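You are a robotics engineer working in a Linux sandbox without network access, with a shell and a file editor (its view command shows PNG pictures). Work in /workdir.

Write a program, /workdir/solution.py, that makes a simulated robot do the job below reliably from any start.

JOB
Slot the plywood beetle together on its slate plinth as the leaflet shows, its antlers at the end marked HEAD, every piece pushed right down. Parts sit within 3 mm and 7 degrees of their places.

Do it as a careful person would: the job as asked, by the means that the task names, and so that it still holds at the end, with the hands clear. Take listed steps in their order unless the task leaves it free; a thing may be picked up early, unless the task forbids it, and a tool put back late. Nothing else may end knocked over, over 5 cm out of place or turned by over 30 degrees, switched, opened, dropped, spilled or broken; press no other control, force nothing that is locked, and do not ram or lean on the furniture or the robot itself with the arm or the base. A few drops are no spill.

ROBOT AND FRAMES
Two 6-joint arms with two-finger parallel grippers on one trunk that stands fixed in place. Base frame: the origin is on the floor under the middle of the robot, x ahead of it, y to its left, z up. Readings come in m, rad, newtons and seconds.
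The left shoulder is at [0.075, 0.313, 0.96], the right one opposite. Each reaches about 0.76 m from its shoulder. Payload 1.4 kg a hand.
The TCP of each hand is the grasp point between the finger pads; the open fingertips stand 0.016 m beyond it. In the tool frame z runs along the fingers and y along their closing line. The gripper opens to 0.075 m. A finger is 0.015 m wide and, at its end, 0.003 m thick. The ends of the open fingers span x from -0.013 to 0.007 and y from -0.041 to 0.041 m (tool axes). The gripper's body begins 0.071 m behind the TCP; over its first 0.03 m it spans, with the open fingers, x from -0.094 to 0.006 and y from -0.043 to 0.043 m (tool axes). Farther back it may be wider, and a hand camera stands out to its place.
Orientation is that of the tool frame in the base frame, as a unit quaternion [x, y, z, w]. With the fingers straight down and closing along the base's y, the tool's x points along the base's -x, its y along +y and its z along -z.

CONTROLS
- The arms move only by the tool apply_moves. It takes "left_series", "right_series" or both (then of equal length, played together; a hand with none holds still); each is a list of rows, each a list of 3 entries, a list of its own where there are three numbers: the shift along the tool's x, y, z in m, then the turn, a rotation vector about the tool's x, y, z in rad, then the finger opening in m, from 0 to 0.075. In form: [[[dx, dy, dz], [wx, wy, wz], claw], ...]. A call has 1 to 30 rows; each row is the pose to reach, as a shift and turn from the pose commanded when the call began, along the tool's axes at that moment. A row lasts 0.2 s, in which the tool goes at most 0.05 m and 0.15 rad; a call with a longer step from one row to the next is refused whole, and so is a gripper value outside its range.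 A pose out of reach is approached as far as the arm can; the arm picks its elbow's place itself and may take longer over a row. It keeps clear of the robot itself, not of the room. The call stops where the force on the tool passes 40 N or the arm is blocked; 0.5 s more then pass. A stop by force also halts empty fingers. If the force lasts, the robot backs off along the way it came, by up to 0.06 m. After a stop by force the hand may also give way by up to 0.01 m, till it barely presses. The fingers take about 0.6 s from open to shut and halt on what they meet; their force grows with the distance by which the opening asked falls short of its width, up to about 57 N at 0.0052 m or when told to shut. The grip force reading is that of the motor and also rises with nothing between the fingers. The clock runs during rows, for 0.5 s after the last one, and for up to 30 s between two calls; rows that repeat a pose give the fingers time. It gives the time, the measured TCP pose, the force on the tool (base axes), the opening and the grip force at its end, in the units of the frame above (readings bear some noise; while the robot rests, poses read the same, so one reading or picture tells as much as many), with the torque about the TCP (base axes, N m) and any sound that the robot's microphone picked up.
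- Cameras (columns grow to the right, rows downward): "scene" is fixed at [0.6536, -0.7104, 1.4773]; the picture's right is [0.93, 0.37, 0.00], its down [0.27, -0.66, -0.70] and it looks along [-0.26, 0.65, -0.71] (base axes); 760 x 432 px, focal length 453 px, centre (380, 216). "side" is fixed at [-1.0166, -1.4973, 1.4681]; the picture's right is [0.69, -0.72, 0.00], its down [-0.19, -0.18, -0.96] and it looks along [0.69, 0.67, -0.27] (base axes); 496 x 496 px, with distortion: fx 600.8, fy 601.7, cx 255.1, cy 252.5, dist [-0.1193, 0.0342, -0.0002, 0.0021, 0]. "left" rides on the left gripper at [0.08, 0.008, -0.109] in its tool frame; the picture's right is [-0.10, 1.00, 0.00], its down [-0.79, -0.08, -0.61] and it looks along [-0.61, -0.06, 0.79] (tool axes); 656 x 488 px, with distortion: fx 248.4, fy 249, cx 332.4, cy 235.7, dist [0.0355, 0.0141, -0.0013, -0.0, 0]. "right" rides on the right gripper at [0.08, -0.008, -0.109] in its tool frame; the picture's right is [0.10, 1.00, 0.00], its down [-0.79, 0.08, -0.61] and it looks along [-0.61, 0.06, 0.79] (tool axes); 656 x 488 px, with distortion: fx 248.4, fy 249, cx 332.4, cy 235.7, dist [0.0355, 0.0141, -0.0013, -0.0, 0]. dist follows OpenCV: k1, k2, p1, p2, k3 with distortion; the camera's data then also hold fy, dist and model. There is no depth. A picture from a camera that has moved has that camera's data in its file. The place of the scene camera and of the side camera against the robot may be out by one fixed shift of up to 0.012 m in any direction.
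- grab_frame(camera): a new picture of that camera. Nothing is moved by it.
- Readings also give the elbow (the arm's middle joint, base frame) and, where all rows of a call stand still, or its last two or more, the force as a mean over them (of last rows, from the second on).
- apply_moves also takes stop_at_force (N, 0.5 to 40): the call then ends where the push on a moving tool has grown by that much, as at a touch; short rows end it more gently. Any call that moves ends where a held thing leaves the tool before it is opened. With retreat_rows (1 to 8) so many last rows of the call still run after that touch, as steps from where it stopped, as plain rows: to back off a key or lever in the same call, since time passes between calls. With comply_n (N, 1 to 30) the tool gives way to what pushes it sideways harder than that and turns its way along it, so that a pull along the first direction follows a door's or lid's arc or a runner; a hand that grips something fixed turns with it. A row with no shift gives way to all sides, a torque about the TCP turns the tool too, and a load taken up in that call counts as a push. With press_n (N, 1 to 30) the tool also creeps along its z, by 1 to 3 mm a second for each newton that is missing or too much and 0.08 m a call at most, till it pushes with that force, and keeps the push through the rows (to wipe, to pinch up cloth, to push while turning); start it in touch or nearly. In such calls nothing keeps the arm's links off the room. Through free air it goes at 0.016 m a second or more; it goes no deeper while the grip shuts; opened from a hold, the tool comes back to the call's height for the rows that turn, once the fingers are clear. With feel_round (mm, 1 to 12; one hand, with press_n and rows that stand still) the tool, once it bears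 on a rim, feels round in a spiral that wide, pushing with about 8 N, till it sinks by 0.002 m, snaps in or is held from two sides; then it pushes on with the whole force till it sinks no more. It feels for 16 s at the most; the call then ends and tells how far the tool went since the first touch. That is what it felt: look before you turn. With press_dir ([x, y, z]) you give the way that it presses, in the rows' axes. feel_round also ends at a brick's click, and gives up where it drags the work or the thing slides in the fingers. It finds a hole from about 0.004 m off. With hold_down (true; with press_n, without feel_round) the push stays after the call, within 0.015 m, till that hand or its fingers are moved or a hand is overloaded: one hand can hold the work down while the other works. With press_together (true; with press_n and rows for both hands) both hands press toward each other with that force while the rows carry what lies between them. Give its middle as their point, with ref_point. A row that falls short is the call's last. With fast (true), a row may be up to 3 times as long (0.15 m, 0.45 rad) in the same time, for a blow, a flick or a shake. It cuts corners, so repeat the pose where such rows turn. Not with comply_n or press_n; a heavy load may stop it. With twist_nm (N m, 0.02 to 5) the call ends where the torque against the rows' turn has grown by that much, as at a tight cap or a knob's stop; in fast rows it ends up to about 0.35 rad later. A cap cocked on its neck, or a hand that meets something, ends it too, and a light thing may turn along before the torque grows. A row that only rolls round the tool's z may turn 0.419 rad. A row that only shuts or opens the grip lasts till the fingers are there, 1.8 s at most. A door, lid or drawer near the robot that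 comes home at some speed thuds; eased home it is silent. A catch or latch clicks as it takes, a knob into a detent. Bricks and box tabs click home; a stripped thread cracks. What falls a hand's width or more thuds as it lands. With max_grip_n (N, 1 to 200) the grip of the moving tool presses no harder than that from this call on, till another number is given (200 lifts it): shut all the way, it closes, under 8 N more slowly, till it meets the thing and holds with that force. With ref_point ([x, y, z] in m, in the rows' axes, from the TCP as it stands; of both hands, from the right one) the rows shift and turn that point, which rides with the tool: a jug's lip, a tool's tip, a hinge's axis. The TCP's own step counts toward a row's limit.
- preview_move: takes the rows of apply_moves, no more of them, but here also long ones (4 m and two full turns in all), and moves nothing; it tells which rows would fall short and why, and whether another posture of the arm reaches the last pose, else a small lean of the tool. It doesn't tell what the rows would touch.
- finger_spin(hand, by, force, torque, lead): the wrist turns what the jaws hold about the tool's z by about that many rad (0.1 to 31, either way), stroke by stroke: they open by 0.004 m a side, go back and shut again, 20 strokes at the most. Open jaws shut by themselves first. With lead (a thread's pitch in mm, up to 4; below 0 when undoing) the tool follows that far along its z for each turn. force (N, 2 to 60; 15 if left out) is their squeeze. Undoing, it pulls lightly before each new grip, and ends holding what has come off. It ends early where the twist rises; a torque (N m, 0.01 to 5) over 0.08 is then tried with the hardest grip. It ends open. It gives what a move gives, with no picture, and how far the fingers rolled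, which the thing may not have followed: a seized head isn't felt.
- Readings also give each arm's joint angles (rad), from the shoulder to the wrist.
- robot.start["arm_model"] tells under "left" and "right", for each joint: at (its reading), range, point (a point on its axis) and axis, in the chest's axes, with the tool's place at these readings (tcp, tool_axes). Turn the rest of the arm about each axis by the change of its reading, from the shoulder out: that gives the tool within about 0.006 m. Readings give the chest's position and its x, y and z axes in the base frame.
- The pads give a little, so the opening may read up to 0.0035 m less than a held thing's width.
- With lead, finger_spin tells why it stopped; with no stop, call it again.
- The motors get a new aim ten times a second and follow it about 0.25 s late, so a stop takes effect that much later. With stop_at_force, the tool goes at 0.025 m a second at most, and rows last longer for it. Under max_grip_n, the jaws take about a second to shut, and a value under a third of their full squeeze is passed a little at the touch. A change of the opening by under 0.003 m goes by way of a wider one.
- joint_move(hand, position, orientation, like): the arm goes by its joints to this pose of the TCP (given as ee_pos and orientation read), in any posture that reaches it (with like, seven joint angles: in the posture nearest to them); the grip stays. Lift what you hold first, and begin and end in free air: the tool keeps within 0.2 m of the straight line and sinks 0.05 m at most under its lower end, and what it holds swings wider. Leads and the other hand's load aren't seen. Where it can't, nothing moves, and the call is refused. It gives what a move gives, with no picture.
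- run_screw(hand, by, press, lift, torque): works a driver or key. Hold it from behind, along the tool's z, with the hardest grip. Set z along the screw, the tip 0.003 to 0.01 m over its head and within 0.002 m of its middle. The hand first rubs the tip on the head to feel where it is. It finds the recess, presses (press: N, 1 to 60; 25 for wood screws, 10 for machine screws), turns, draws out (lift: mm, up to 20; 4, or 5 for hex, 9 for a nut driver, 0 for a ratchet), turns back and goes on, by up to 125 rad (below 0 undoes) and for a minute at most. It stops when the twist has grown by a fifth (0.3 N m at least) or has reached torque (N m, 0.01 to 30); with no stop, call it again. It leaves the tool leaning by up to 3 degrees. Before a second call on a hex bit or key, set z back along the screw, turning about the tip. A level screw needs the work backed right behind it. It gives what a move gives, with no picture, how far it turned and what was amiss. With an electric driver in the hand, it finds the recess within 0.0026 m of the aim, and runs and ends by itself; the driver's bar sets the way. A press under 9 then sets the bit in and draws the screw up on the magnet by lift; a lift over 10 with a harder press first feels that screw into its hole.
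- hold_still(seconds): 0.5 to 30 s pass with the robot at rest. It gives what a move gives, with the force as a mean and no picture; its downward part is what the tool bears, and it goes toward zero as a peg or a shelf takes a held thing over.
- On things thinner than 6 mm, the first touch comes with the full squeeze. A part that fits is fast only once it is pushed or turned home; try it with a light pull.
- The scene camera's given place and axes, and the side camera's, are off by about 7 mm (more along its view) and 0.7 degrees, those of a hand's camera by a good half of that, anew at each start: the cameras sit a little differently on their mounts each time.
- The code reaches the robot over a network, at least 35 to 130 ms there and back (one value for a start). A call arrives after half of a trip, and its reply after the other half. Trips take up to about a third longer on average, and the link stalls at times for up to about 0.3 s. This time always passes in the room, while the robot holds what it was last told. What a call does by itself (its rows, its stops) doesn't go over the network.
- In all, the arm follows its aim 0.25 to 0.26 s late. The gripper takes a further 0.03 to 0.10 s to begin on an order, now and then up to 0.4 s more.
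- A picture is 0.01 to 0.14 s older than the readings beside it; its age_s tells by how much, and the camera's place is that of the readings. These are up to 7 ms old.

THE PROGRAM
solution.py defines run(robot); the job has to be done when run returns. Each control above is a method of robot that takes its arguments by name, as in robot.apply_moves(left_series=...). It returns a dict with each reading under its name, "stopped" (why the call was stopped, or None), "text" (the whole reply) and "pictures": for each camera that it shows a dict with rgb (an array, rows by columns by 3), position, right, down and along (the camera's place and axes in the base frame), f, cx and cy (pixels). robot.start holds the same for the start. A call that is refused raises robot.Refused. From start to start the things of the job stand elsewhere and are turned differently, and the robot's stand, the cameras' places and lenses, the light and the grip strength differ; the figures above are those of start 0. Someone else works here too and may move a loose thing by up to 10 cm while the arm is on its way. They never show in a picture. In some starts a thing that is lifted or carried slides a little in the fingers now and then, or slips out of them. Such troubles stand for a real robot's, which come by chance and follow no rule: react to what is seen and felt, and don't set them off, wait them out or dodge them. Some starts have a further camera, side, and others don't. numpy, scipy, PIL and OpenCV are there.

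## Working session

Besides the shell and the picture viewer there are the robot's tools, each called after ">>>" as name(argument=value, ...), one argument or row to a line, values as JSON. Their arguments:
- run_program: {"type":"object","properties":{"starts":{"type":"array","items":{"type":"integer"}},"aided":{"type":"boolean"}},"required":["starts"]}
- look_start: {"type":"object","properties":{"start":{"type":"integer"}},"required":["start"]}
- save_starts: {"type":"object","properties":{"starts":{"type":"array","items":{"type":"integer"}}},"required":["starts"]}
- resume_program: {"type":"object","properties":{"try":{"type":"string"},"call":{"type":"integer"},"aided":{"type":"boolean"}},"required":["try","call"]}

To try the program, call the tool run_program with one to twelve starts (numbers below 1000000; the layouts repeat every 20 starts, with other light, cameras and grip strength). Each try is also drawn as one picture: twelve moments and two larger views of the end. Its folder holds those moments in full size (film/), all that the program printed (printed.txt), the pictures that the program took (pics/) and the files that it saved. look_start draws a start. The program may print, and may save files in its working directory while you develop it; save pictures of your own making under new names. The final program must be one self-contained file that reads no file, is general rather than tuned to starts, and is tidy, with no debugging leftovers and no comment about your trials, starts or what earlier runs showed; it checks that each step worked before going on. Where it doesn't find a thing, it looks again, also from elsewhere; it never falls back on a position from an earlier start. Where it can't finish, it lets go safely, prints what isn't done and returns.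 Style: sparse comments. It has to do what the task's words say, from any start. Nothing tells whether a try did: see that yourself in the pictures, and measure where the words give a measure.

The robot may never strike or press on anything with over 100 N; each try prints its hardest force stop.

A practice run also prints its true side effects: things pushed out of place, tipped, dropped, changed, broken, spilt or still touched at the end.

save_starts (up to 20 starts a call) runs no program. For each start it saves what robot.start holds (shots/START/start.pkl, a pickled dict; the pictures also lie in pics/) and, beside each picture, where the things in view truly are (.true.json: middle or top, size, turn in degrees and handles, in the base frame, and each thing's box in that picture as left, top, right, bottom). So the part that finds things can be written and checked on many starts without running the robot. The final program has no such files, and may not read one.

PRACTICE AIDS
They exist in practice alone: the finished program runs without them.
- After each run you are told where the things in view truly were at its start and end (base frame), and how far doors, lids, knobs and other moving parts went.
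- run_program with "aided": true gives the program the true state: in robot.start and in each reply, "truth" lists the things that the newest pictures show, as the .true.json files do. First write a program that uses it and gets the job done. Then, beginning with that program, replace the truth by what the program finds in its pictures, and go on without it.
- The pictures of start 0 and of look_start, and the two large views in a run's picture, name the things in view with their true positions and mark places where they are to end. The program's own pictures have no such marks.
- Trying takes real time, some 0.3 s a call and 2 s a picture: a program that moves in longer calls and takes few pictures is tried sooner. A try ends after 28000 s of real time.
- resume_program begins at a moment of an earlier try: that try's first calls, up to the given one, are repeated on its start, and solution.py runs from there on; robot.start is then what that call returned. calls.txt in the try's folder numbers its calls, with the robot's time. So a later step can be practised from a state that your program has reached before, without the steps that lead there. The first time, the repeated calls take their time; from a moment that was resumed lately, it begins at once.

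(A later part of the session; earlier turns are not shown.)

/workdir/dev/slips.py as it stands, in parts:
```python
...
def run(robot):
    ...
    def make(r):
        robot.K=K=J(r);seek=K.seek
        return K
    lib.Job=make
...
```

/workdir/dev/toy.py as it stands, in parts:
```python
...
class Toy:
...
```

```bash
cd /workdir; cat src/g_hand.py
```

```text
DOWN = np.diag([-1.0, 1.0, -1.0])
WIDE = 0.075
DRIFT = spread(0.5, 0.15)
FRICTION = np.array([4.5, 12.5, 8.5, 7.2, 7.5, 7.0]) * 1e-3
STIFFNESS = np.array([80, 80, 80, 10, 10, 10])
DRIFT_LIMIT, DRIFT_KEPT = spread((5, 5, 7), 0.8), spread(1.2, 0.3)
RUN_IN = np.array([10, 15, 15, 15, 15, 15]) * 1e-3
STEP, TWIST = 0.04, 0.12
SIDE_ROOM, STAND_FRONT, STAND_TOP = 0.535, 0.155, 0.865
PALM = Solid().box((-96, 22), (-70, 70), (-170, -62), GRIPPER).done()
# Balls round the gripper and its camera, in the tool frame: middle and radius.
BALLS = np.array([(-5, 0, 0, 25), (-20, 0, -40, 45), (-40, -25, -95, 62), (-40, 25, -95, 62), (-40, 0, -160, 55),
                  (30, 0, -120, 40), (80, 0, -118, 35)]) * MM


def between(a, b, step, least=1):
    d = untwist(inv(a) @ b)
    n = max(int(max(np.linalg.norm(d[:3]), 0.2 * np.linalg.norm(d[3:])) / step + 0.9), least)
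    return [a @ twist(d * k / n) for k in range(1, n + 1)]


class Stuck(Exception):
    """A step cannot go on."""


class Slipped(Exception):
    """A piece has left the fingers that held it."""


class Fixed:
    """A solid that is carried along by a frame."""

    def __init__(self, parent, solid):
        self.parent, self.solid, self.local = parent, solid, np.eye(4)

    @property
    def pose(self):
        return self.parent.pose @ self.local

    @property
    def motion(self):
        return self.parent.motion


class Tool(Node):
    """The true tool frame: the reading, corrected for base tilt, joint offsets, sag and backlash."""

    def __init__(self, belief, chain, q):
        self.chain, self.q, self.lean = chain, q, np.zeros(6)
        self.errors = belief.grow(np.r_[15, 15, 15, 35, 25, 50, 1, 1.5, 6, 6, [0.7] * 6] * 1e-3,
                                  np.r_[[0] * 6, 1, 0, 10, 4, -3, [-0.8] * 5] * 1e-3)
        base = Node(belief, belief.room, frame(p=chain.root), spread(4, 1))
        super().__init__(belief, base, inv(base.local), DRIFT)

    def terms(self, q, lean):
        return np.hstack([np.eye(6), np.diag(self.chain.load(q))[:, 1:5], np.diag(lean)])

    def support(self):
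        T, motion = super().support()
        B = self.terms(self.q, self.lean)
        frames = [T @ F for F in self.chain.frames(self.q + B @ self.belief.x[self.errors])]
        axes = np.array([F[:3, k] for F, k in zip(frames, self.chain.AXES)])
        motion[:, self.errors] += np.hstack([np.cross([F[:3, 3] for F in frames], axes), axes]).T @ B
        return frames[-1] @ self.chain.tool, motion

    def joints_for(self, poses, lean=np.zeros(6)):
        """The readings at which the tool truly has these poses."""
        q = self.chain.solve(inv(self.parent.pose @ self.local) @ poses @ inv(twist(self.off)))
        shift = self.terms(np.reshape(q, (-1, 6))[-1], lean) @ self.belief.x[self.errors]
        return q - shift

    def pose_for(self, q):
        shift = self.terms(np.reshape(q, (-1, 6))[-1], np.zeros(6)) @ self.belief.x[self.errors]
        return self.parent.pose @ self.local @ self.chain.pose(q + shift) @ twist(self.off)


class Hand:
    def __init__(self, robot, belief, side):
        self.robot, self.belief, self.side = robot, belief, side
        self.outward = 1 if side == "left" else -1
        self.chain = Chain(robot.start, side)
        read = self.read_pose(robot.start)
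        self.tool = Tool(belief, self.chain, self.chain.solve(read))
        self.camera = Node(belief, self.tool, inv(read) @ View(robot.start["pictures"][side]).told,
                           spread((2.5, 2.5, 5), 0.5))
        self.fingers = [Fixed(self.tool, finger_solid(s)) for s in (-1, 1)]
        self.masks = [Fixed(self.tool, finger_solid(s, 1.5)) for s in (-1, 1)]
        self.palm = Fixed(self.tool, PALM)
        self.command = self.aim = self.tool.q
        self.drift, self.synced, self.yielding, self.bearings = np.zeros(6), False, False, False
        self.opening, self.piece, self.other = min(robot.start[side + "_width"], WIDE), None, None
        self.take(robot.start)

    @property
    def q(self):
        return self.tool.q

    @property
    def pose(self):
        return self.tool.pose

    def read_pose(self, reply):
        return frame(Rotation.from_quat(reply[self.side + "_orientation"]).as_matrix(), reply[self.side + "_ee_pos"])

    def take(self, reply):
        before = self.chain.pose(self.q)
        read = self.read_pose(reply)
        moved = np.linalg.norm(untwist(inv(before) @ read) * np.repeat([1, 0.2], 3))
        self.tool.q = self.chain.solve(read)
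        self.tool.lean = np.tanh((self.command - self.q) / (0.5 * FRICTION))
        self.belief.fade(self.tool.at, np.exp(-moved / 0.15 - min(moved / 0.02, 0.1)), DRIFT)
        self.belief.refresh()
        self.width, self.force = reply[self.side + "_width"], np.array(reply[self.side + "_ft_force"])
        self.angles = list(reply[self.side + "_joint angles"])
        gap = max(self.width, self.piece.pinch.width if self.piece and self.opening < self.width else 0)
        for pair in (self.fingers, self.masks):
            for finger, s in zip(pair, (-1, 1)):
                finger.local = frame(p=s * gap / 2 * Y)

    def call(self, control, **arguments):
        """Use a control of the robot. An arm at rest creeps, so both take the new readings."""
        reply = getattr(self.robot, control)(**arguments)
        for hand in (self, self.other):
            hand.take(reply)
        return reply

    def sync(self):
        """Rows count from the commanded pose, which no reading tells; a move to a named pose makes it known."""
        q, pose = self.q, self.chain.pose(self.q)
        try:
            reply = self.call("joint_move", hand=self.side, position=pose[:3, 3].tolist(), like=self.angles,
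                              orientation=Rotation.from_matrix(pose[:3, :3]).as_quat().tolist())
        except self.robot.Refused:
            return
        self.command, self.synced = q, not reply["stopped"]

    def send(self, commands, opening=None, **options):
        """Play joint-space commands as rows; False if a call ended early."""
        if opening is not None:
            self.opening = float(np.clip(opening, 0, WIDE))
        commands = list(commands)
        while commands:
            origin, rows = self.chain.pose(self.command), []
            while commands and len(rows) < 30:
                pose, last = self.chain.pose(commands[0]), self.chain.pose(self.command)
                step = untwist(inv(last) @ pose)
                excess = max(np.linalg.norm(step[:3]) / 0.047, np.linalg.norm(step[3:]) / 0.14)
                self.command = commands.pop(0) if excess < 1 else (self.command + commands[0]) / 2 \
                    if excess < 1.8 else self.command + (commands[0] - self.command) * 0.8 / excess
                row = untwist(inv(origin) @ self.chain.pose(self.command))
                rows.append([row[:3].tolist(), row[3:].tolist(), self.opening])
            reply = self.call("apply_moves", **{self.side + "_series": rows}, **options)
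            cut = reply["stopped"] or "as far as the arm can" in reply["text"]
            for hand in (self, self.other) if cut else ():
                hand.command, hand.aim, hand.synced = hand.q, hand.q, False
            if self.piece and not self.opening and self.width < 0.002:
                raise Slipped(f"the {self.piece.name} has slipped out")
            if "the other arm" in reply["text"] and not (self.other.piece or self.yielding):
                self.other.give_way()
                self.sync()
            if cut:
                return False
        return True

    def give_way(self):
        """Draw back a little from the other arm."""
        steps = np.array([(0, 6, 2), (-4, 4, 3), (0, 3, 5), (3, 5, 3), (-5, 0, 3), (0, 0, 6)]) * (0.01, 0.01 * self.outward, 0.01)
        q = self.nearby([shifted(self.pose, step) for step in steps]).clip(*(self.chain.limits + (0.05, -0.05)).T)
        self.yielding = True
        self.swing(q[(self.gap(q, self.other) - ~self.in_bounds(q)).argmax()])
        self.yielding = False

    def follow(self, path, rest=0, onward=False, **options):
        """Run through joint readings, leading each joint by its friction."""
        last, commands = self.aim if onward else self.q, []
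        lead = self.command - last
        for q in path:
            moving = np.abs(q - last) > 0.15 * FRICTION
            lead = np.where(moving, FRICTION * np.sign(q - last), lead.clip(-FRICTION, FRICTION))
            last = np.where(moving, q, last)
            commands.append(q + lead)
        self.aim = path[-1]
        return self.send(commands + commands[-1:] * rest, **options)

    def line(self, pose, step=STEP, **options):
        lean = np.tanh((self.tool.joints_for(pose) - self.q) / FRICTION)
        return self.follow(self.tool.joints_for(np.array(between(self.pose, pose, step)), lean), **options)

    def aiming(self, poses, lean):
        """Joint readings for these poses, less the error with which the arm has lately arrived."""
        shift, spin_ = -self.drift.reshape(2, 3) @ turn(Z * self.q[0]).T
        return self.tool.joints_for(np.array([frame(turn(spin_) @ T[:3, :3], T[:3, 3] + shift) for T in poses]), lean)

    def approach(self, start, goal, end=None):
        """Go from start to goal, and on to end, with every joint running steadily one way so that its lag repeats."""
        if not self.synced:
            self.line(start, 0.01)
            self.sync()
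        a, b = self.aiming([start, goal], 0 * self.q)
        sense = np.where(b - a < -0.001, -1, 1)
        left, way = np.linspace(1, 0, 9) ** 1.6, untwist(inv(goal) @ start)
        on = [] if end is None else between(goal, end, 0.0022)
        path = self.aiming([goal @ twist(way * part) for part in left] + on, sense)
        path[:len(left)] -= np.outer(left, sense * (RUN_IN - np.abs(b - a)).clip(0))
        back = self.tool.joints_for(np.array(between(self.pose, start, 0.01)))[:-1]
        return self.follow([*back, path[0], *path], rest=1)

    def go_on(self, pose):
        """Continue an approach from where it was aimed."""
        end = self.aiming([pose], self.tool.lean)[0]
        rows = len(between(self.chain.pose(self.aim), self.chain.pose(end), 0.0025))
        return self.follow(np.linspace(self.aim, end, rows + 1)[1:], rest=1, onward=True)

    def learn(self, shift, yaw=0.0):
        """Expect the next approach to end off by this much more."""
        miss = np.array([shift, Z * yaw]) @ turn(Z * self.q[0])
        self.drift = (self.drift + miss.ravel()).clip(-DRIFT_LIMIT, DRIFT_LIMIT)

    def wind(self, force, point):
        """How far the soft joints must be wound up to bear on a point with a force."""
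        return self.chain.jacobian(self.q).T @ np.r_[force, np.cross(point - self.pose[:3, 3], force)] / STIFFNESS

    def nearby(self, poses):
        q = self.tool.joints_for(np.array([self.pose, *poses]))
        return self.q + q[1:] - q[0]

    def push(self, force, point, sink=0.0):
        wind = self.wind(force, point)
        command = self.nearby([lifted(self.pose, -sink)])[0] + wind + FRICTION * np.tanh(wind / FRICTION)
        return self.send([*np.linspace(self.command, command, 5)[1:], command])

    def wiggle(self, force, point, middle, swing):
        """Bear on a point and twist to and fro about the upright through it."""
        angles = middle + swing * np.sin(np.arange(11) * np.pi / 5)
        poses = frame(p=point) @ spin(2, angles) @ frame(p=-point) @ lifted(self.pose, -0.002)
        return self.follow(self.nearby(poses) + self.wind(force, point), onward=True)

    def ease(self):
        self.aim = self.q
        return self.send(np.linspace(self.command, self.q, 3)[[1, 2, 2]])

    def balls(self, q):
        """Middles and radii of balls that cover the arm."""
        frames = self.chain.frames(q)
        joints = [T[..., None, :3, 3] for T in frames[1:5]]
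        steps = np.linspace(0, 1, 5)[1:, None]
        tool = frames[-1] @ self.chain.tool
        gripper = BALLS[:, :3] @ np.swapaxes(tool[..., :3, :3], -1, -2) + tool[..., None, :3, 3]
        links = [a + steps * (b - a) for a, b in zip(joints[:2], joints[1:])] + [joints[3]]
        return np.concatenate(links + [gripper], -2), np.r_[[0.055] * 9, BALLS[:, 3]]

    def gap(self, q, other, other_q=None):
        """How far the arm at these joint angles stays from the other one."""
        (a, ra), (b, rb) = self.balls(q), other.balls(other.q if other_q is None else other_q)
        return (np.linalg.norm(a[..., :, None, :] - b[..., None, :, :], axis=-1) - ra[:, None] - rb).min((-1, -2))

    def in_bounds(self, q):
        """Whether the arm keeps to the width of the work place and ahead of the robot's stand."""
        balls, radii = self.balls(q)
        return ((np.abs(balls[..., 1]) + radii).max(-1) < SIDE_ROOM) & ((balls[..., 8:, 0] - radii[8:]).min(-1) > STAND_FRONT - 0.02)

    def arc(self, a, b, pace=1.0):
        poses = self.chain.pose(np.linspace(a, b, 9))
        steps = np.array([untwist(inv(u) @ v) for u, v in zip(poses, poses[1:])])
        n = 8 * max(np.linalg.norm(steps[:, :3], axis=1).max() / STEP, np.linalg.norm(steps[:, 3:], axis=1).max() / TWIST)
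        return np.linspace(a, b, int(n / pace) + 2)[1:]

    def swing(self, *stops, rest=1, **options):
        """Go by the joints from stop to stop, slowly at both ends of a longer way; True if the arm gets there."""
        if not self.synced:
            self.sync()
        paces = [1] if len(stops) == 1 else [0.5, *[1] * (len(stops) - 2), 0.4]
        legs = [[*self.arc(a, b, pace), b] for a, b, pace in zip([self.q, *stops], stops, paces)]
        done = self.follow(sum(legs, [])[:-1], rest, **options)
        miss = untwist(inv(self.chain.pose(stops[-1])) @ self.chain.pose(self.q))
        return done and np.linalg.norm(miss * np.repeat([1, 0.15], 3)) < 0.02

    def grip(self, opening, rows=3, **options):
        return self.send([self.command] * rows, opening, **options)
```

```bash
cd /workdir; sed -i 's/^P=0.33/P=0.2/' dev/slips.py; cp dev/slips.py solution.py; rm -rf /tmp/src_033; cp -r src /tmp/src_033
```

```text
(no output)
```

>>> run_program(
  starts=[400,401,407,412,416,417,419,403,409,414],
  aided=true,
)

```text
start 400: the program crashed; ended at 52 s after 20 calls; force stops 0; side effects: none; picture: runs/033_start400/film.png
truly, at the start (base frame, m): slate plinth middle [0.522, 0.025, 0.746], turned -163.0 degrees; leg arch middle [0.435, -0.225, 0.774], turned -90.0 degrees; leg arch middle [0.505, -0.225, 0.774], turned -90.0 degrees; leg arch middle [0.575, -0.225, 0.774], turned -90.0 degrees; beetle spine middle [0.65, -0.28, 0.778], turned -90.0 degrees; antlers middle [0.655, 0.37, 0.78], turned -90.0 degrees; head piece middle [0.46, 0.37, 0.765], turned -90.0 degrees; neck shield middle [0.59, 0.37, 0.768], turned -90.0 degrees; middle rib middle [0.435, 0.25, 0.769], turned -90.0 degrees; large rib middle [0.545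, 0.25, 0.774], turned -90.0 degrees; large rib middle [0.6, 0.25, 0.774], turned -90.0 degrees; large rib middle [0.655, 0.25, 0.774], turned -90.0 degrees; middle rib middle [0.49, 0.25, 0.769], turned -90.0 degrees; tail rib middle [0.525, 0.37, 0.765], turned -90.0 degrees; wing case middle [0.505, -0.36, 0.769], turned -90.0 degrees; wing case middle [0.575, -0.36, 0.769], turned -90.0 degrees
truly, at the end (base frame, m): slate plinth middle [0.522, 0.025, 0.746], turned -163.0 degrees; leg arch middle [0.435, -0.225, 0.774], turned -90.0 degrees; leg arch middle [0.505, -0.225, 0.774], turned -90.0 degrees; leg arch middle [0.575, -0.225, 0.774], turned -90.0 degrees; beetle spine middle [0.65, -0.28, 0.778], turned -90.0 degrees; antlers middle [0.655, 0.37, 0.78], turned -90.0 degrees; head piece middle [0.46, 0.37, 0.765], turned -90.0 degrees; neck shield middle [0.59, 0.37, 0.768], turned -90.0 degrees; middle rib middle [0.435, 0.25, 0.769], turned -90.0 degrees; large rib middle [0.545, 0.25, 0.774], turned -90.0 degrees; large rib middle [0.6, 0.25, 0.774], turned -90.0 degrees; large rib middle [0.655, 0.25, 0.774], turned -90.0 degrees; middle rib middle [0.49, 0.25, 0.769], turned -90.0 degrees; tail rib middle [0.525, 0.37, 0.765], turned -90.0 degrees; wing case middle [0.505, -0.36, 0.769], turned -90.0 degrees; wing case middle [0.575, -0.36, 0.769], turned -90.0 degrees
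Traceback (most recent call last):
  File "solution.py", line 35, in run
    lib.run(robot)
    ~~~~~~~^^^^^^^
  File "/workdir/src/m_job.py", line 125, in run
    job.build()
    ~~~~~~~~~^^
  File "/workdir/src/m_job.py", line 95, in build
    note("checkpoint", self)
    ~~~~^^^^^^^^^^^^^^^^^^^^
  File "/workdir/dev/lib.py", line 65, in note
    K=w[1];k=len(K.scene.seated());n=K.hands[0].robot.n;dump((K,n),'c%02d.pkl'%k);w=('#####',k,'call',n,'cpu %.0f'%time.process_time())
                                                        ~~~~^^^^^^^^^^^^^^^^^^^^^
  File "/workdir/dev/lib.py", line 46, in dump
    def dump(o,path): _P(open(path,'wb')).dump(o)
                      ~~~~~~~~~~~~~~~~~~~~~~~~^^^
_pickle.PicklingError: Can't pickle <class 'lib.Job'>: it's not the same object as lib.Job

start 401: the program crashed; ended at 46 s after 20 calls; force stops 0; side effects: none; picture: runs/033_start401/film.png
truly, at the start (base frame, m): slate plinth middle [0.534, -0.021, 0.746], turned 101.0 degrees; leg arch middle [0.435, -0.275, 0.774], turned -90.0 degrees; leg arch middle [0.505, -0.275, 0.774], turned -90.0 degrees; leg arch middle [0.575, -0.275, 0.774], turned -90.0 degrees; beetle spine middle [0.65, -0.33, 0.778], turned -90.0 degrees; antlers middle [0.655, 0.32, 0.78], turned -90.0 degrees; head piece middle [0.46, 0.32, 0.765], turned -90.0 degrees; neck shield middle [0.59, 0.32, 0.768], turned -90.0 degrees; middle rib middle [0.435, 0.2, 0.769], turned -90.0 degrees; large rib middle [0.545, 0.2, 0.774], turned -90.0 degrees; large rib middle [0.6, 0.2, 0.774], turned -90.0 degrees; large rib middle [0.655, 0.2, 0.774], turned -90.0 degrees; middle rib middle [0.49, 0.2, 0.769], turned -90.0 degrees; tail rib middle [0.525, 0.32, 0.765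], turned -90.0 degrees; wing case middle [0.505, -0.41, 0.769], turned -90.0 degrees; wing case middle [0.575, -0.41, 0.769], turned -90.0 degrees
truly, at the end (base frame, m): slate plinth middle [0.534, -0.021, 0.746], turned 101.0 degrees; leg arch middle [0.435, -0.275, 0.774], turned -90.0 degrees; leg arch middle [0.505, -0.275, 0.774], turned -90.0 degrees; leg arch middle [0.575, -0.275, 0.774], turned -90.0 degrees; beetle spine middle [0.65, -0.33, 0.778], turned -90.0 degrees; antlers middle [0.655, 0.32, 0.78], turned -90.0 degrees; head piece middle [0.46, 0.32, 0.765], turned -90.0 degrees; neck shield middle [0.59, 0.32, 0.768], turned -90.0 degrees; middle rib middle [0.435, 0.2, 0.769], turned -90.0 degrees; large rib middle [0.545, 0.2, 0.774], turned -90.0 degrees; large rib middle [0.6, 0.2, 0.774], turned -90.0 degrees; large rib middle [0.655, 0.2, 0.774], turned -90.0 degrees; middle rib middle [0.49, 0.2, 0.769], turned -90.0 degrees; tail rib middle [0.525, 0.32, 0.765], turned -90.0 degrees; wing case middle [0.505, -0.41, 0.769], turned -90.0 degrees; wing case middle [0.575, -0.41, 0.769], turned -90.0 degrees
Traceback (most recent call last):
  File "solution.py", line 35, in run
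    lib.run(robot)
    ~~~~~~~^^^^^^^
  File "/workdir/src/m_job.py", line 125, in run
    job.build()
    ~~~~~~~~~^^
  File "/workdir/src/m_job.py", line 95, in build
    note("checkpoint", self)
    ~~~~^^^^^^^^^^^^^^^^^^^^
  File "/workdir/dev/lib.py", line 65, in note
    K=w[1];k=len(K.scene.seated());n=K.hands[0].robot.n;dump((K,n),'c%02d.pkl'%k);w=('#####',k,'call',n,'cpu %.0f'%time.process_time())
                                                        ~~~~^^^^^^^^^^^^^^^^^^^^^
  File "/workdir/dev/lib.py", line 46, in dump
    def dump(o,path): _P(open(path,'wb')).dump(o)
                      ~~~~~~~~~~~~~~~~~~~~~~~~^^^
_pickle.PicklingError: Can't pickle <class 'lib.Job'>: it's not the same object as lib.Job

start 407: the program crashed; ended at 51 s after 20 calls; force stops 0; side effects: none; picture: runs/033_start407/film.png
truly, at the start (base frame, m): slate plinth middle [0.469, 0.128, 0.746], turned 171.0 degrees; leg arch middle [0.385, -0.175, 0.774], turned -90.0 degrees; leg arch middle [0.455, -0.175, 0.774], turned -90.0 degrees; leg arch middle [0.525, -0.175, 0.774], turned -90.0 degrees; beetle spine middle [0.6, -0.23, 0.778], turned -90.0 degrees; antlers middle [0.605, 0.42, 0.78], turned -90.0 degrees; head piece middle [0.41, 0.42, 0.765], turned -90.0 degrees; neck shield middle [0.54, 0.42, 0.768], turned -90.0 degrees; middle rib middle [0.385, 0.3, 0.769], turned -90.0 degrees; large rib middle [0.495, 0.3, 0.774], turned -90.0 degrees; large rib middle [0.55, 0.3, 0.774], turned -90.0 degrees; large rib middle [0.605, 0.3, 0.774], turned -90.0 degrees; middle rib middle [0.44, 0.3, 0.769], turned -90.0 degrees; tail rib middle [0.475, 0.42, 0.765], turned -90.0 degrees; wing case middle [0.455, -0.31, 0.769], turned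 -90.0 degrees; wing case middle [0.525, -0.31, 0.769], turned -90.0 degrees
truly, at the end (base frame, m): slate plinth middle [0.469, 0.128, 0.746], turned 171.0 degrees; leg arch middle [0.385, -0.175, 0.774], turned -90.0 degrees; leg arch middle [0.455, -0.175, 0.774], turned -90.0 degrees; leg arch middle [0.525, -0.175, 0.774], turned -90.0 degrees; beetle spine middle [0.6, -0.23, 0.778], turned -90.0 degrees; antlers middle [0.605, 0.42, 0.78], turned -90.0 degrees; head piece middle [0.41, 0.42, 0.765], turned -90.0 degrees; neck shield middle [0.54, 0.42, 0.768], turned -90.0 degrees; middle rib middle [0.385, 0.3, 0.769], turned -90.0 degrees; large rib middle [0.495, 0.3, 0.774], turned -90.0 degrees; large rib middle [0.55, 0.3, 0.774], turned -90.0 degrees; large rib middle [0.605, 0.3, 0.774], turned -90.0 degrees; middle rib middle [0.44, 0.3, 0.769], turned -90.0 degrees; tail rib middle [0.475, 0.42, 0.765], turned -90.0 degrees; wing case middle [0.455, -0.31, 0.769], turned -90.0 degrees; wing case middle [0.525, -0.31, 0.769], turned -90.0 degrees
Traceback (most recent call last):
  File "solution.py", line 35, in run
    lib.run(robot)
    ~~~~~~~^^^^^^^
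  File "/workdir/src/m_job.py", line 125, in run
    job.build()
    ~~~~~~~~~^^
  File "/workdir/src/m_job.py", line 95, in build
    note("checkpoint", self)
    ~~~~^^^^^^^^^^^^^^^^^^^^
  File "/workdir/dev/lib.py", line 65, in note
    K=w[1];k=len(K.scene.seated());n=K.hands[0].robot.n;dump((K,n),'c%02d.pkl'%k);w=('#####',k,'call',n,'cpu %.0f'%time.process_time())
                                                        ~~~~^^^^^^^^^^^^^^^^^^^^^
  File "/workdir/dev/lib.py", line 46, in dump
    def dump(o,path): _P(open(path,'wb')).dump(o)
                      ~~~~~~~~~~~~~~~~~~~~~~~~^^^
_pickle.PicklingError: Can't pickle <class 'lib.Job'>: it's not the same object as lib.Job

start 412: the program crashed; ended at 52 s after 20 calls; force stops 0; side effects: none; picture: runs/033_start412/film.png
truly, at the start (base frame, m): slate plinth middle [0.548, 0.075, 0.746], turned -99.0 degrees; leg arch middle [0.435, -0.175, 0.774], turned -90.0 degrees; leg arch middle [0.505, -0.175, 0.774], turned -90.0 degrees; leg arch middle [0.575, -0.175, 0.774], turned -90.0 degrees; beetle spine middle [0.65, -0.23, 0.778], turned -90.0 degrees; antlers middle [0.655, 0.42, 0.78], turned -90.0 degrees; head piece middle [0.46, 0.42, 0.765], turned -90.0 degrees; neck shield middle [0.59, 0.42, 0.768], turned -90.0 degrees; middle rib middle [0.435, 0.3, 0.769], turned -90.0 degrees; large rib middle [0.545, 0.3, 0.774], turned -90.0 degrees; large rib middle [0.6, 0.3, 0.774], turned -90.0 degrees; large rib middle [0.655, 0.3, 0.774], turned -90.0 degrees; middle rib middle [0.49, 0.3, 0.769], turned -90.0 degrees; tail rib middle [0.525, 0.42, 0.765], turned -90.0 degrees; wing case middle [0.505, -0.31, 0.769], turned -90.0 degrees; wing case middle [0.575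, -0.31, 0.769], turned -90.0 degrees
truly, at the end (base frame, m): slate plinth middle [0.548, 0.075, 0.746], turned -99.0 degrees; leg arch middle [0.435, -0.175, 0.774], turned -90.0 degrees; leg arch middle [0.505, -0.175, 0.774], turned -90.0 degrees; leg arch middle [0.575, -0.175, 0.774], turned -90.0 degrees; beetle spine middle [0.65, -0.23, 0.778], turned -90.0 degrees; antlers middle [0.655, 0.42, 0.78], turned -90.0 degrees; head piece middle [0.46, 0.42, 0.765], turned -90.0 degrees; neck shield middle [0.59, 0.42, 0.768], turned -90.0 degrees; middle rib middle [0.435, 0.3, 0.769], turned -90.0 degrees; large rib middle [0.545, 0.3, 0.774], turned -90.0 degrees; large rib middle [0.6, 0.3, 0.774], turned -90.0 degrees; large rib middle [0.655, 0.3, 0.774], turned -90.0 degrees; middle rib middle [0.49, 0.3, 0.769], turned -90.0 degrees; tail rib middle [0.525, 0.42, 0.765], turned -90.0 degrees; wing case middle [0.505, -0.31, 0.769], turned -90.0 degrees; wing case middle [0.575, -0.31, 0.769], turned -90.0 degrees
Traceback (most recent call last):
  File "solution.py", line 35, in run
    lib.run(robot)
    ~~~~~~~^^^^^^^
  File "/workdir/src/m_job.py", line 125, in run
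    job.build()
    ~~~~~~~~~^^
  File "/workdir/src/m_job.py", line 95, in build
    note("checkpoint", self)
    ~~~~^^^^^^^^^^^^^^^^^^^^
  File "/workdir/dev/lib.py", line 65, in note
    K=w[1];k=len(K.scene.seated());n=K.hands[0].robot.n;dump((K,n),'c%02d.pkl'%k);w=('#####',k,'call',n,'cpu %.0f'%time.process_time())
                                                        ~~~~^^^^^^^^^^^^^^^^^^^^^
  File "/workdir/dev/lib.py", line 46, in dump
    def dump(o,path): _P(open(path,'wb')).dump(o)
                      ~~~~~~~~~~~~~~~~~~~~~~~~^^^
_pickle.PicklingError: Can't pickle <class 'lib.Job'>: it's not the same object as lib.Job

start 416: the program crashed; ended at 45 s after 20 calls; force stops 0; side effects: none; picture: runs/033_start416/film.png
truly, at the start (base frame, m): slate plinth middle [0.478, -0.094, 0.746], turned -178.0 degrees; leg arch middle [0.385, -0.275, 0.774], turned -90.0 degrees; leg arch middle [0.455, -0.275, 0.774], turned -90.0 degrees; leg arch middle [0.525, -0.275, 0.774], turned -90.0 degrees; beetle spine middle [0.6, -0.33, 0.778], turned -90.0 degrees; antlers middle [0.605, 0.32, 0.78], turned -90.0 degrees; head piece middle [0.41, 0.32, 0.765], turned -90.0 degrees; neck shield middle [0.54, 0.32, 0.768], turned -90.0 degrees; middle rib middle [0.385, 0.2, 0.769], turned -90.0 degrees; large rib middle [0.495, 0.2, 0.774], turned -90.0 degrees; large rib middle [0.55, 0.2, 0.774], turned -90.0 degrees; large rib middle [0.605, 0.2, 0.774], turned -90.0 degrees; middle rib middle [0.44, 0.2, 0.769], turned -90.0 degrees; tail rib middle [0.475, 0.32, 0.765], turned -90.0 degrees; wing case middle [0.455, -0.41, 0.769], turned -90.0 degrees; wing case middle [0.525, -0.41, 0.769], turned -90.0 degrees
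truly, at the end (base frame, m): slate plinth middle [0.478, -0.094, 0.746], turned -178.0 degrees; leg arch middle [0.385, -0.275, 0.774], turned -90.0 degrees; leg arch middle [0.455, -0.275, 0.774], turned -90.0 degrees; leg arch middle [0.525, -0.275, 0.774], turned -90.0 degrees; beetle spine middle [0.6, -0.33, 0.778], turned -90.0 degrees; antlers middle [0.605, 0.32, 0.78], turned -90.0 degrees; head piece middle [0.41, 0.32, 0.765], turned -90.0 degrees; neck shield middle [0.54, 0.32, 0.768], turned -90.0 degrees; middle rib middle [0.385, 0.2, 0.769], turned -90.0 degrees; large rib middle [0.495, 0.2, 0.774], turned -90.0 degrees; large rib middle [0.55, 0.2, 0.774], turned -90.0 degrees; large rib middle [0.605, 0.2, 0.774], turned -90.0 degrees; middle rib middle [0.44, 0.2, 0.769], turned -90.0 degrees; tail rib middle [0.475, 0.32, 0.765], turned -90.0 degrees; wing case middle [0.455, -0.41, 0.769], turned -90.0 degrees; wing case middle [0.525, -0.41, 0.769], turned -90.0 degrees
Traceback (most recent call last):
  File "solution.py", line 35, in run
    lib.run(robot)
    ~~~~~~~^^^^^^^
  File "/workdir/src/m_job.py", line 125, in run
    job.build()
    ~~~~~~~~~^^
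  File "/workdir/src/m_job.py", line 95, in build
    note("checkpoint", self)
    ~~~~^^^^^^^^^^^^^^^^^^^^
  File "/workdir/dev/lib.py", line 65, in note
    K=w[1];k=len(K.scene.seated());n=K.hands[0].robot.n;dump((K,n),'c%02d.pkl'%k);w=('#####',k,'call',n,'cpu %.0f'%time.process_time())
                                                        ~~~~^^^^^^^^^^^^^^^^^^^^^
  File "/workdir/dev/lib.py", line 46, in dump
    def dump(o,path): _P(open(path,'wb')).dump(o)
                      ~~~~~~~~~~~~~~~~~~~~~~~~^^^
_pickle.PicklingError: Can't pickle <class 'lib.Job'>: it's not the same object as lib.Job

start 417: the program crashed; ended at 48 s after 20 calls; force stops 0; side effects: none; picture: runs/033_start417/film.png
truly, at the start (base frame, m): slate plinth middle [0.467, 0.003, 0.746], turned -177.0 degrees; leg arch middle [0.385, -0.275, 0.774], turned -90.0 degrees; leg arch middle [0.455, -0.275, 0.774], turned -90.0 degrees; leg arch middle [0.525, -0.275, 0.774], turned -90.0 degrees; beetle spine middle [0.6, -0.33, 0.778], turned -90.0 degrees; antlers middle [0.605, 0.32, 0.78], turned -90.0 degrees; head piece middle [0.41, 0.32, 0.765], turned -90.0 degrees; neck shield middle [0.54, 0.32, 0.768], turned -90.0 degrees; middle rib middle [0.385, 0.2, 0.769], turned -90.0 degrees; large rib middle [0.495, 0.2, 0.774], turned -90.0 degrees; large rib middle [0.55, 0.2, 0.774], turned -90.0 degrees; large rib middle [0.605, 0.2, 0.774], turned -90.0 degrees; middle rib middle [0.44, 0.2, 0.769], turned -90.0 degrees; tail rib middle [0.475, 0.32, 0.765], turned -90.0 degrees; wing case middle [0.455, -0.41, 0.769], turned -90.0 degrees; wing case middle [0.525, -0.41, 0.769], turned -90.0 degrees
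truly, at the end (base frame, m): slate plinth middle [0.467, 0.003, 0.746], turned -177.0 degrees; leg arch middle [0.385, -0.275, 0.774], turned -90.0 degrees; leg arch middle [0.455, -0.275, 0.774], turned -90.0 degrees; leg arch middle [0.525, -0.275, 0.774], turned -90.0 degrees; beetle spine middle [0.6, -0.33, 0.778], turned -90.0 degrees; antlers middle [0.605, 0.32, 0.78], turned -90.0 degrees; head piece middle [0.41, 0.32, 0.765], turned -90.0 degrees; neck shield middle [0.54, 0.32, 0.768], turned -90.0 degrees; middle rib middle [0.385, 0.2, 0.769], turned -90.0 degrees; large rib middle [0.495, 0.2, 0.774], turned -90.0 degrees; large rib middle [0.55, 0.2, 0.774], turned -90.0 degrees; large rib middle [0.605, 0.2, 0.774], turned -90.0 degrees; middle rib middle [0.44, 0.2, 0.769], turned -90.0 degrees; tail rib middle [0.475, 0.32, 0.765], turned -90.0 degrees; wing case middle [0.455, -0.41, 0.769], turned -90.0 degrees; wing case middle [0.525, -0.41, 0.769], turned -90.0 degrees
Traceback (most recent call last):
  File "solution.py", line 35, in run
    lib.run(robot)
    ~~~~~~~^^^^^^^
  File "/workdir/src/m_job.py", line 125, in run
    job.build()
    ~~~~~~~~~^^
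  File "/workdir/src/m_job.py", line 95, in build
    note("checkpoint", self)
    ~~~~^^^^^^^^^^^^^^^^^^^^
  File "/workdir/dev/lib.py", line 65, in note
    K=w[1];k=len(K.scene.seated());n=K.hands[0].robot.n;dump((K,n),'c%02d.pkl'%k);w=('#####',k,'call',n,'cpu %.0f'%time.process_time())
                                                        ~~~~^^^^^^^^^^^^^^^^^^^^^
  File "/workdir/dev/lib.py", line 46, in dump
    def dump(o,path): _P(open(path,'wb')).dump(o)
                      ~~~~~~~~~~~~~~~~~~~~~~~~^^^
_pickle.PicklingError: Can't pickle <class 'lib.Job'>: it's not the same object as lib.Job

start 419: the program crashed; ended at 55 s after 20 calls; force stops 0; side effects: none; picture: runs/033_start419/film.png
truly, at the start (base frame, m): slate plinth middle [0.522, 0.07, 0.746], turned -165.0 degrees; leg arch middle [0.435, -0.225, 0.774], turned -90.0 degrees; leg arch middle [0.505, -0.225, 0.774], turned -90.0 degrees; leg arch middle [0.575, -0.225, 0.774], turned -90.0 degrees; beetle spine middle [0.65, -0.28, 0.778], turned -90.0 degrees; antlers middle [0.655, 0.37, 0.78], turned -90.0 degrees; head piece middle [0.46, 0.37, 0.765], turned -90.0 degrees; neck shield middle [0.59, 0.37, 0.768], turned -90.0 degrees; middle rib middle [0.435, 0.25, 0.769], turned -90.0 degrees; large rib middle [0.545, 0.25, 0.774], turned -90.0 degrees; large rib middle [0.6, 0.25, 0.774], turned -90.0 degrees; large rib middle [0.655, 0.25, 0.774], turned -90.0 degrees; middle rib middle [0.49, 0.25, 0.769], turned -90.0 degrees; tail rib middle [0.525, 0.37, 0.765], turned -90.0 degrees; wing case middle [0.505, -0.36, 0.769], turned -90.0 degrees; wing case middle [0.575, -0.36, 0.769], turned -90.0 degrees
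truly, at the end (base frame, m): slate plinth middle [0.522, 0.07, 0.746], turned -165.0 degrees; leg arch middle [0.435, -0.225, 0.774], turned -90.0 degrees; leg arch middle [0.505, -0.225, 0.774], turned -90.0 degrees; leg arch middle [0.575, -0.225, 0.774], turned -90.0 degrees; beetle spine middle [0.65, -0.28, 0.778], turned -90.0 degrees; antlers middle [0.655, 0.37, 0.78], turned -90.0 degrees; head piece middle [0.46, 0.37, 0.765], turned -90.0 degrees; neck shield middle [0.59, 0.37, 0.768], turned -90.0 degrees; middle rib middle [0.435, 0.25, 0.769], turned -90.0 degrees; large rib middle [0.545, 0.25, 0.774], turned -90.0 degrees; large rib middle [0.6, 0.25, 0.774], turned -90.0 degrees; large rib middle [0.655, 0.25, 0.774], turned -90.0 degrees; middle rib middle [0.49, 0.25, 0.769], turned -90.0 degrees; tail rib middle [0.525, 0.37, 0.765], turned -90.0 degrees; wing case middle [0.505, -0.36, 0.769], turned -90.0 degrees; wing case middle [0.575, -0.36, 0.769], turned -90.0 degrees
Traceback (most recent call last):
  File "solution.py", line 35, in run
    lib.run(robot)
    ~~~~~~~^^^^^^^
  File "/workdir/src/m_job.py", line 125, in run
    job.build()
    ~~~~~~~~~^^
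  File "/workdir/src/m_job.py", line 95, in build
    note("checkpoint", self)
    ~~~~^^^^^^^^^^^^^^^^^^^^
  File "/workdir/dev/lib.py", line 65, in note
    K=w[1];k=len(K.scene.seated());n=K.hands[0].robot.n;dump((K,n),'c%02d.pkl'%k);w=('#####',k,'call',n,'cpu %.0f'%time.process_time())
                                                        ~~~~^^^^^^^^^^^^^^^^^^^^^
  File "/workdir/dev/lib.py", line 46, in dump
    def dump(o,path): _P(open(path,'wb')).dump(o)
                      ~~~~~~~~~~~~~~~~~~~~~~~~^^^
_pickle.PicklingError: Can't pickle <class 'lib.Job'>: it's not the same object as lib.Job

start 403: the program crashed; ended at 49 s after 20 calls; force stops 0; side effects: none; picture: runs/033_start403/film.png
truly, at the start (base frame, m): slate plinth middle [0.405, 0.01, 0.746], turned -100.0 degrees; leg arch middle [0.285, -0.225, 0.774], turned -90.0 degrees; leg arch middle [0.355, -0.225, 0.774], turned -90.0 degrees; leg arch middle [0.425, -0.225, 0.774], turned -90.0 degrees; beetle spine middle [0.5, -0.28, 0.778], turned -90.0 degrees; antlers middle [0.505, 0.37, 0.78], turned -90.0 degrees; head piece middle [0.31, 0.37, 0.765], turned -90.0 degrees; neck shield middle [0.44, 0.37, 0.768], turned -90.0 degrees; middle rib middle [0.285, 0.25, 0.769], turned -90.0 degrees; large rib middle [0.395, 0.25, 0.774], turned -90.0 degrees; large rib middle [0.45, 0.25, 0.774], turned -90.0 degrees; large rib middle [0.505, 0.25, 0.774], turned -90.0 degrees; middle rib middle [0.34, 0.25, 0.769], turned -90.0 degrees; tail rib middle [0.375, 0.37, 0.765], turned -90.0 degrees; wing case middle [0.355, -0.36, 0.769], turned -90.0 degrees; wing case middle [0.425, -0.36, 0.769], turned -90.0 degrees
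truly, at the end (base frame, m): slate plinth middle [0.405, 0.01, 0.746], turned -100.0 degrees; leg arch middle [0.285, -0.225, 0.774], turned -90.0 degrees; leg arch middle [0.355, -0.225, 0.774], turned -90.0 degrees; leg arch middle [0.425, -0.225, 0.774], turned -90.0 degrees; beetle spine middle [0.5, -0.28, 0.778], turned -90.0 degrees; antlers middle [0.505, 0.37, 0.78], turned -90.0 degrees; head piece middle [0.31, 0.37, 0.765], turned -90.0 degrees; neck shield middle [0.44, 0.37, 0.768], turned -90.0 degrees; middle rib middle [0.285, 0.25, 0.769], turned -90.0 degrees; large rib middle [0.395, 0.25, 0.774], turned -90.0 degrees; large rib middle [0.45, 0.25, 0.774], turned -90.0 degrees; large rib middle [0.505, 0.25, 0.774], turned -90.0 degrees; middle rib middle [0.34, 0.25, 0.769], turned -90.0 degrees; tail rib middle [0.375, 0.37, 0.765], turned -90.0 degrees; wing case middle [0.355, -0.36, 0.769], turned -90.0 degrees; wing case middle [0.425, -0.36, 0.769], turned -90.0 degrees
Traceback (most recent call last):
  File "solution.py", line 35, in run
    lib.run(robot)
    ~~~~~~~^^^^^^^
  File "/workdir/src/m_job.py", line 125, in run
    job.build()
    ~~~~~~~~~^^
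  File "/workdir/src/m_job.py", line 95, in build
    note("checkpoint", self)
    ~~~~^^^^^^^^^^^^^^^^^^^^
  File "/workdir/dev/lib.py", line 65, in note
    K=w[1];k=len(K.scene.seated());n=K.hands[0].robot.n;dump((K,n),'c%02d.pkl'%k);w=('#####',k,'call',n,'cpu %.0f'%time.process_time())
                                                        ~~~~^^^^^^^^^^^^^^^^^^^^^
  File "/workdir/dev/lib.py", line 46, in dump
    def dump(o,path): _P(open(path,'wb')).dump(o)
                      ~~~~~~~~~~~~~~~~~~~~~~~~^^^
_pickle.PicklingError: Can't pickle <class 'lib.Job'>: it's not the same object as lib.Job

start 409: the program crashed; ended at 48 s after 20 calls; force stops 0; side effects: none; picture: runs/033_start409/film.png
truly, at the start (base frame, m): slate plinth middle [0.49, 0.071, 0.746], turned -114.0 degrees; leg arch middle [0.385, -0.175, 0.774], turned -90.0 degrees; leg arch middle [0.455, -0.175, 0.774], turned -90.0 degrees; leg arch middle [0.525, -0.175, 0.774], turned -90.0 degrees; beetle spine middle [0.6, -0.23, 0.778], turned -90.0 degrees; antlers middle [0.605, 0.42, 0.78], turned -90.0 degrees; head piece middle [0.41, 0.42, 0.765], turned -90.0 degrees; neck shield middle [0.54, 0.42, 0.768], turned -90.0 degrees; middle rib middle [0.385, 0.3, 0.769], turned -90.0 degrees; large rib middle [0.495, 0.3, 0.774], turned -90.0 degrees; large rib middle [0.55, 0.3, 0.774], turned -90.0 degrees; large rib middle [0.605, 0.3, 0.774], turned -90.0 degrees; middle rib middle [0.44, 0.3, 0.769], turned -90.0 degrees; tail rib middle [0.475, 0.42, 0.765], turned -90.0 degrees; wing case middle [0.455, -0.31, 0.769], turned -90.0 degrees; wing case middle [0.525, -0.31, 0.769], turned -90.0 degrees
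truly, at the end (base frame, m): slate plinth middle [0.49, 0.071, 0.746], turned -114.0 degrees; leg arch middle [0.385, -0.175, 0.774], turned -90.0 degrees; leg arch middle [0.455, -0.175, 0.774], turned -90.0 degrees; leg arch middle [0.525, -0.175, 0.774], turned -90.0 degrees; beetle spine middle [0.6, -0.23, 0.778], turned -90.0 degrees; antlers middle [0.605, 0.42, 0.78], turned -90.0 degrees; head piece middle [0.41, 0.42, 0.765], turned -90.0 degrees; neck shield middle [0.54, 0.42, 0.768], turned -90.0 degrees; middle rib middle [0.385, 0.3, 0.769], turned -90.0 degrees; large rib middle [0.495, 0.3, 0.774], turned -90.0 degrees; large rib middle [0.55, 0.3, 0.774], turned -90.0 degrees; large rib middle [0.605, 0.3, 0.774], turned -90.0 degrees; middle rib middle [0.44, 0.3, 0.769], turned -90.0 degrees; tail rib middle [0.475, 0.42, 0.765], turned -90.0 degrees; wing case middle [0.455, -0.31, 0.769], turned -90.0 degrees; wing case middle [0.525, -0.31, 0.769], turned -90.0 degrees
Traceback (most recent call last):
  File "solution.py", line 35, in run
    lib.run(robot)
    ~~~~~~~^^^^^^^
  File "/workdir/src/m_job.py", line 125, in run
    job.build()
    ~~~~~~~~~^^
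  File "/workdir/src/m_job.py", line 95, in build
    note("checkpoint", self)
    ~~~~^^^^^^^^^^^^^^^^^^^^
  File "/workdir/dev/lib.py", line 65, in note
    K=w[1];k=len(K.scene.seated());n=K.hands[0].robot.n;dump((K,n),'c%02d.pkl'%k);w=('#####',k,'call',n,'cpu %.0f'%time.process_time())
                                                        ~~~~^^^^^^^^^^^^^^^^^^^^^
  File "/workdir/dev/lib.py", line 46, in dump
    def dump(o,path): _P(open(path,'wb')).dump(o)
                      ~~~~~~~~~~~~~~~~~~~~~~~~^^^
_pickle.PicklingError: Can't pickle <class 'lib.Job'>: it's not the same object as lib.Job

start 414: the program crashed; ended at 48 s after 20 calls; force stops 0; side effects: none; picture: runs/033_start414/film.png
truly, at the start (base frame, m): slate plinth middle [0.392, 0.005, 0.746], turned -93.0 degrees; leg arch middle [0.285, -0.225, 0.774], turned -90.0 degrees; leg arch middle [0.355, -0.225, 0.774], turned -90.0 degrees; leg arch middle [0.425, -0.225, 0.774], turned -90.0 degrees; beetle spine middle [0.5, -0.28, 0.778], turned -90.0 degrees; antlers middle [0.505, 0.37, 0.78], turned -90.0 degrees; head piece middle [0.31, 0.37, 0.765], turned -90.0 degrees; neck shield middle [0.44, 0.37, 0.768], turned -90.0 degrees; middle rib middle [0.285, 0.25, 0.769], turned -90.0 degrees; large rib middle [0.395, 0.25, 0.774], turned -90.0 degrees; large rib middle [0.45, 0.25, 0.774], turned -90.0 degrees; large rib middle [0.505, 0.25, 0.774], turned -90.0 degrees; middle rib middle [0.34, 0.25, 0.769], turned -90.0 degrees; tail rib middle [0.375, 0.37, 0.765], turned -90.0 degrees; wing case middle [0.355, -0.36, 0.769], turned -90.0 degrees; wing case middle [0.425, -0.36, 0.769], turned -90.0 degrees
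truly, at the end (base frame, m): slate plinth middle [0.392, 0.005, 0.746], turned -93.0 degrees; leg arch middle [0.285, -0.225, 0.774], turned -90.0 degrees; leg arch middle [0.355, -0.225, 0.774], turned -90.0 degrees; leg arch middle [0.425, -0.225, 0.774], turned -90.0 degrees; beetle spine middle [0.5, -0.28, 0.778], turned -90.0 degrees; antlers middle [0.505, 0.37, 0.78], turned -90.0 degrees; head piece middle [0.31, 0.37, 0.765], turned -90.0 degrees; neck shield middle [0.44, 0.37, 0.768], turned -90.0 degrees; middle rib middle [0.285, 0.25, 0.769], turned -90.0 degrees; large rib middle [0.395, 0.25, 0.774], turned -90.0 degrees; large rib middle [0.45, 0.25, 0.774], turned -90.0 degrees; large rib middle [0.505, 0.25, 0.774], turned -90.0 degrees; middle rib middle [0.34, 0.25, 0.769], turned -90.0 degrees; tail rib middle [0.375, 0.37, 0.765], turned -90.0 degrees; wing case middle [0.355, -0.36, 0.769], turned -90.0 degrees; wing case middle [0.425, -0.36, 0.769], turned -90.0 degrees
Traceback (most recent call last):
  File "solution.py", line 35, in run
    lib.run(robot)
    ~~~~~~~^^^^^^^
  File "/workdir/src/m_job.py", line 125, in run
    job.build()
    ~~~~~~~~~^^
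  File "/workdir/src/m_job.py", line 95, in build
    note("checkpoint", self)
    ~~~~^^^^^^^^^^^^^^^^^^^^
  File "/workdir/dev/lib.py", line 65, in note
    K=w[1];k=len(K.scene.seated());n=K.hands[0].robot.n;dump((K,n),'c%02d.pkl'%k);w=('#####',k,'call',n,'cpu %.0f'%time.process_time())
                                                        ~~~~^^^^^^^^^^^^^^^^^^^^^
  File "/workdir/dev/lib.py", line 46, in dump
    def dump(o,path): _P(open(path,'wb')).dump(o)
                      ~~~~~~~~~~~~~~~~~~~~~~~~^^^
_pickle.PicklingError: Can't pickle <class 'lib.Job'>: it's not the same object as lib.Job
```

```bash
cd /workdir; python - <<'E'
s=open('dev/slips.py').read()
s=s.replace("robot.K=K=J(r);seek=K.seek\n","lib.Job=J;robot.K=K=J(r)\n")
open('dev/slips.py','w').write(s)
E
mkdir -p /tmp/x_start3 && cd /tmp/x_start3 && cat > t.py <<'E'
import sys; sys.path.insert(0,'/workdir/dev')
import toy,slips
slips.P=0.5
slips.run(toy.Toy(3))
E
(time timeout 200 python t.py) 2>&1 | tail -20; grep -E 'INJECT|FOUND|END|hold|!!|trace' log.txt | cut -c1-200 | head -30
```

```text
real	3m20.009s
user	3m14.117s
sys	0m6.151s
  24 INJECT leg arch row 7 call 29
  24 !! slipped leg arch
  33 trace 55 0.63 688 [ 297.73 -211.32  782.7 ] 90| 53 0.62 583 [ 297.62 -212.15  782.76] 90| 53 0.62 454 [ 293.73 -212.85  782.87] 90|
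  40 trace 140 0.68 1831 [ 297.38 -211.54  782.69] 89| 140 0.68 1334 [ 296.21 -212.08  782.71] 89| 140 0.68 2035 [ 298.06 -211.18  782.65] 89|
  41 FOUND leg arch loose call 46 [ 297.4 -211.5  782.6] tilt 89 up 1.00
  48 INJECT spine row 15 call 124
  48 !! slipped spine
  55 trace 165 0.64 3275 [402.72   5.2  801.77] 90| 164 0.65 2675 [402.68   6.43 801.83] 90| 118 0.57 2724 [395.19 -38.32 801.44] 90|
  55 FOUND spine loose call 135 [402.7   5.2 801.9] tilt 90 up 1.00
 117 best hold spine loose True
 117 hold right 6 30 [   3.     0.    26.  3141.6   -0.     0. ] [ 0.  0. 30.]
 124 INJECT large rib row 4 call 192
 124 !! slipped large rib
 131 trace 35 0.59 825 [393.28 252.53 773.23] 90| 28 0.49 721 [393.49 244.91 793.97] 88| 26 0.47 775 [394.12 265.04 790.86] 88|
 137 trace 66 0.66 1799 [393.03 248.54 772.07] 90| 66 0.66 1409 [392.8  248.62 772.08] 90| -15 0.20 996 [388.78 248.18 775.28] 44|
 137 FOUND large rib loose call 210 [393.  248.5 772.1] tilt 90 up 1.00
 142 INJECT large rib row 13 call 272
 142 !! slipped large rib
 147 trace 55 0.66 987 [497.5  139.5  766.74] 90| 54 0.67 1144 [495.74 136.56 766.59] 90| 54 0.66 1017 [497.55 139.35 766.63] 90|
 153 trace 69 0.67 1630 [497.73 140.1  766.12] 90| 69 0.67 841 [498.06 139.68 766.11] 90| 68 0.68 1617 [495.85 137.19 766.13] 90|
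 153 FOUND large rib loose call 289 [497.7 140.1 766.1] tilt 90 up 1.00
 158 INJECT middle rib row 21 call 349
 158 !! slipped middle rib
 164 trace 19 0.61 341 [318.42   0.69 779.76] 66| 13 0.43 280 [321.24  15.59 779.55] 66| 5 0.17 216 [383.9  -21.04 794.94] 69|
 171 trace 21 0.62 282 [343.81  33.01 791.01] 76| 20 0.55 303 [336.95   1.21 782.79] 77| 19 0.55 286 [342.51  31.24 783.24] 78|
 178 trace 17 0.49 524 [396.49 -20.74 775.12] 90| 17 0.48 577 [396.42 -20.82 775.13] 90| 16 0.47 467 [396.47 -20.77 775.06] 90|
 185 trace 15 0.42 459 [396.89 -20.56 774.36] 90| 14 0.38 495 [396.86 -20.44 774.76] 90| 13 0.39 419 [395.14 -20.49 776.99] 90|
 191 trace 9 0.27 315 [395.06 -17.48 777.57] 88| 9 0.26 315 [392.1  -17.44 778.34] 88| 9 0.25 334 [395.18 -18.21 777.07] 90|
 198 trace 7 0.27 237 [417.47  25.07 816.63] 68| 6 0.19 232 [397.98  28.64 816.73] 68| 3 0.12 217 [413.26  20.57 803.42] 67|
```

```bash
cd /workdir; cp dev/slips.py solution.py
```

```text
(no output)
```

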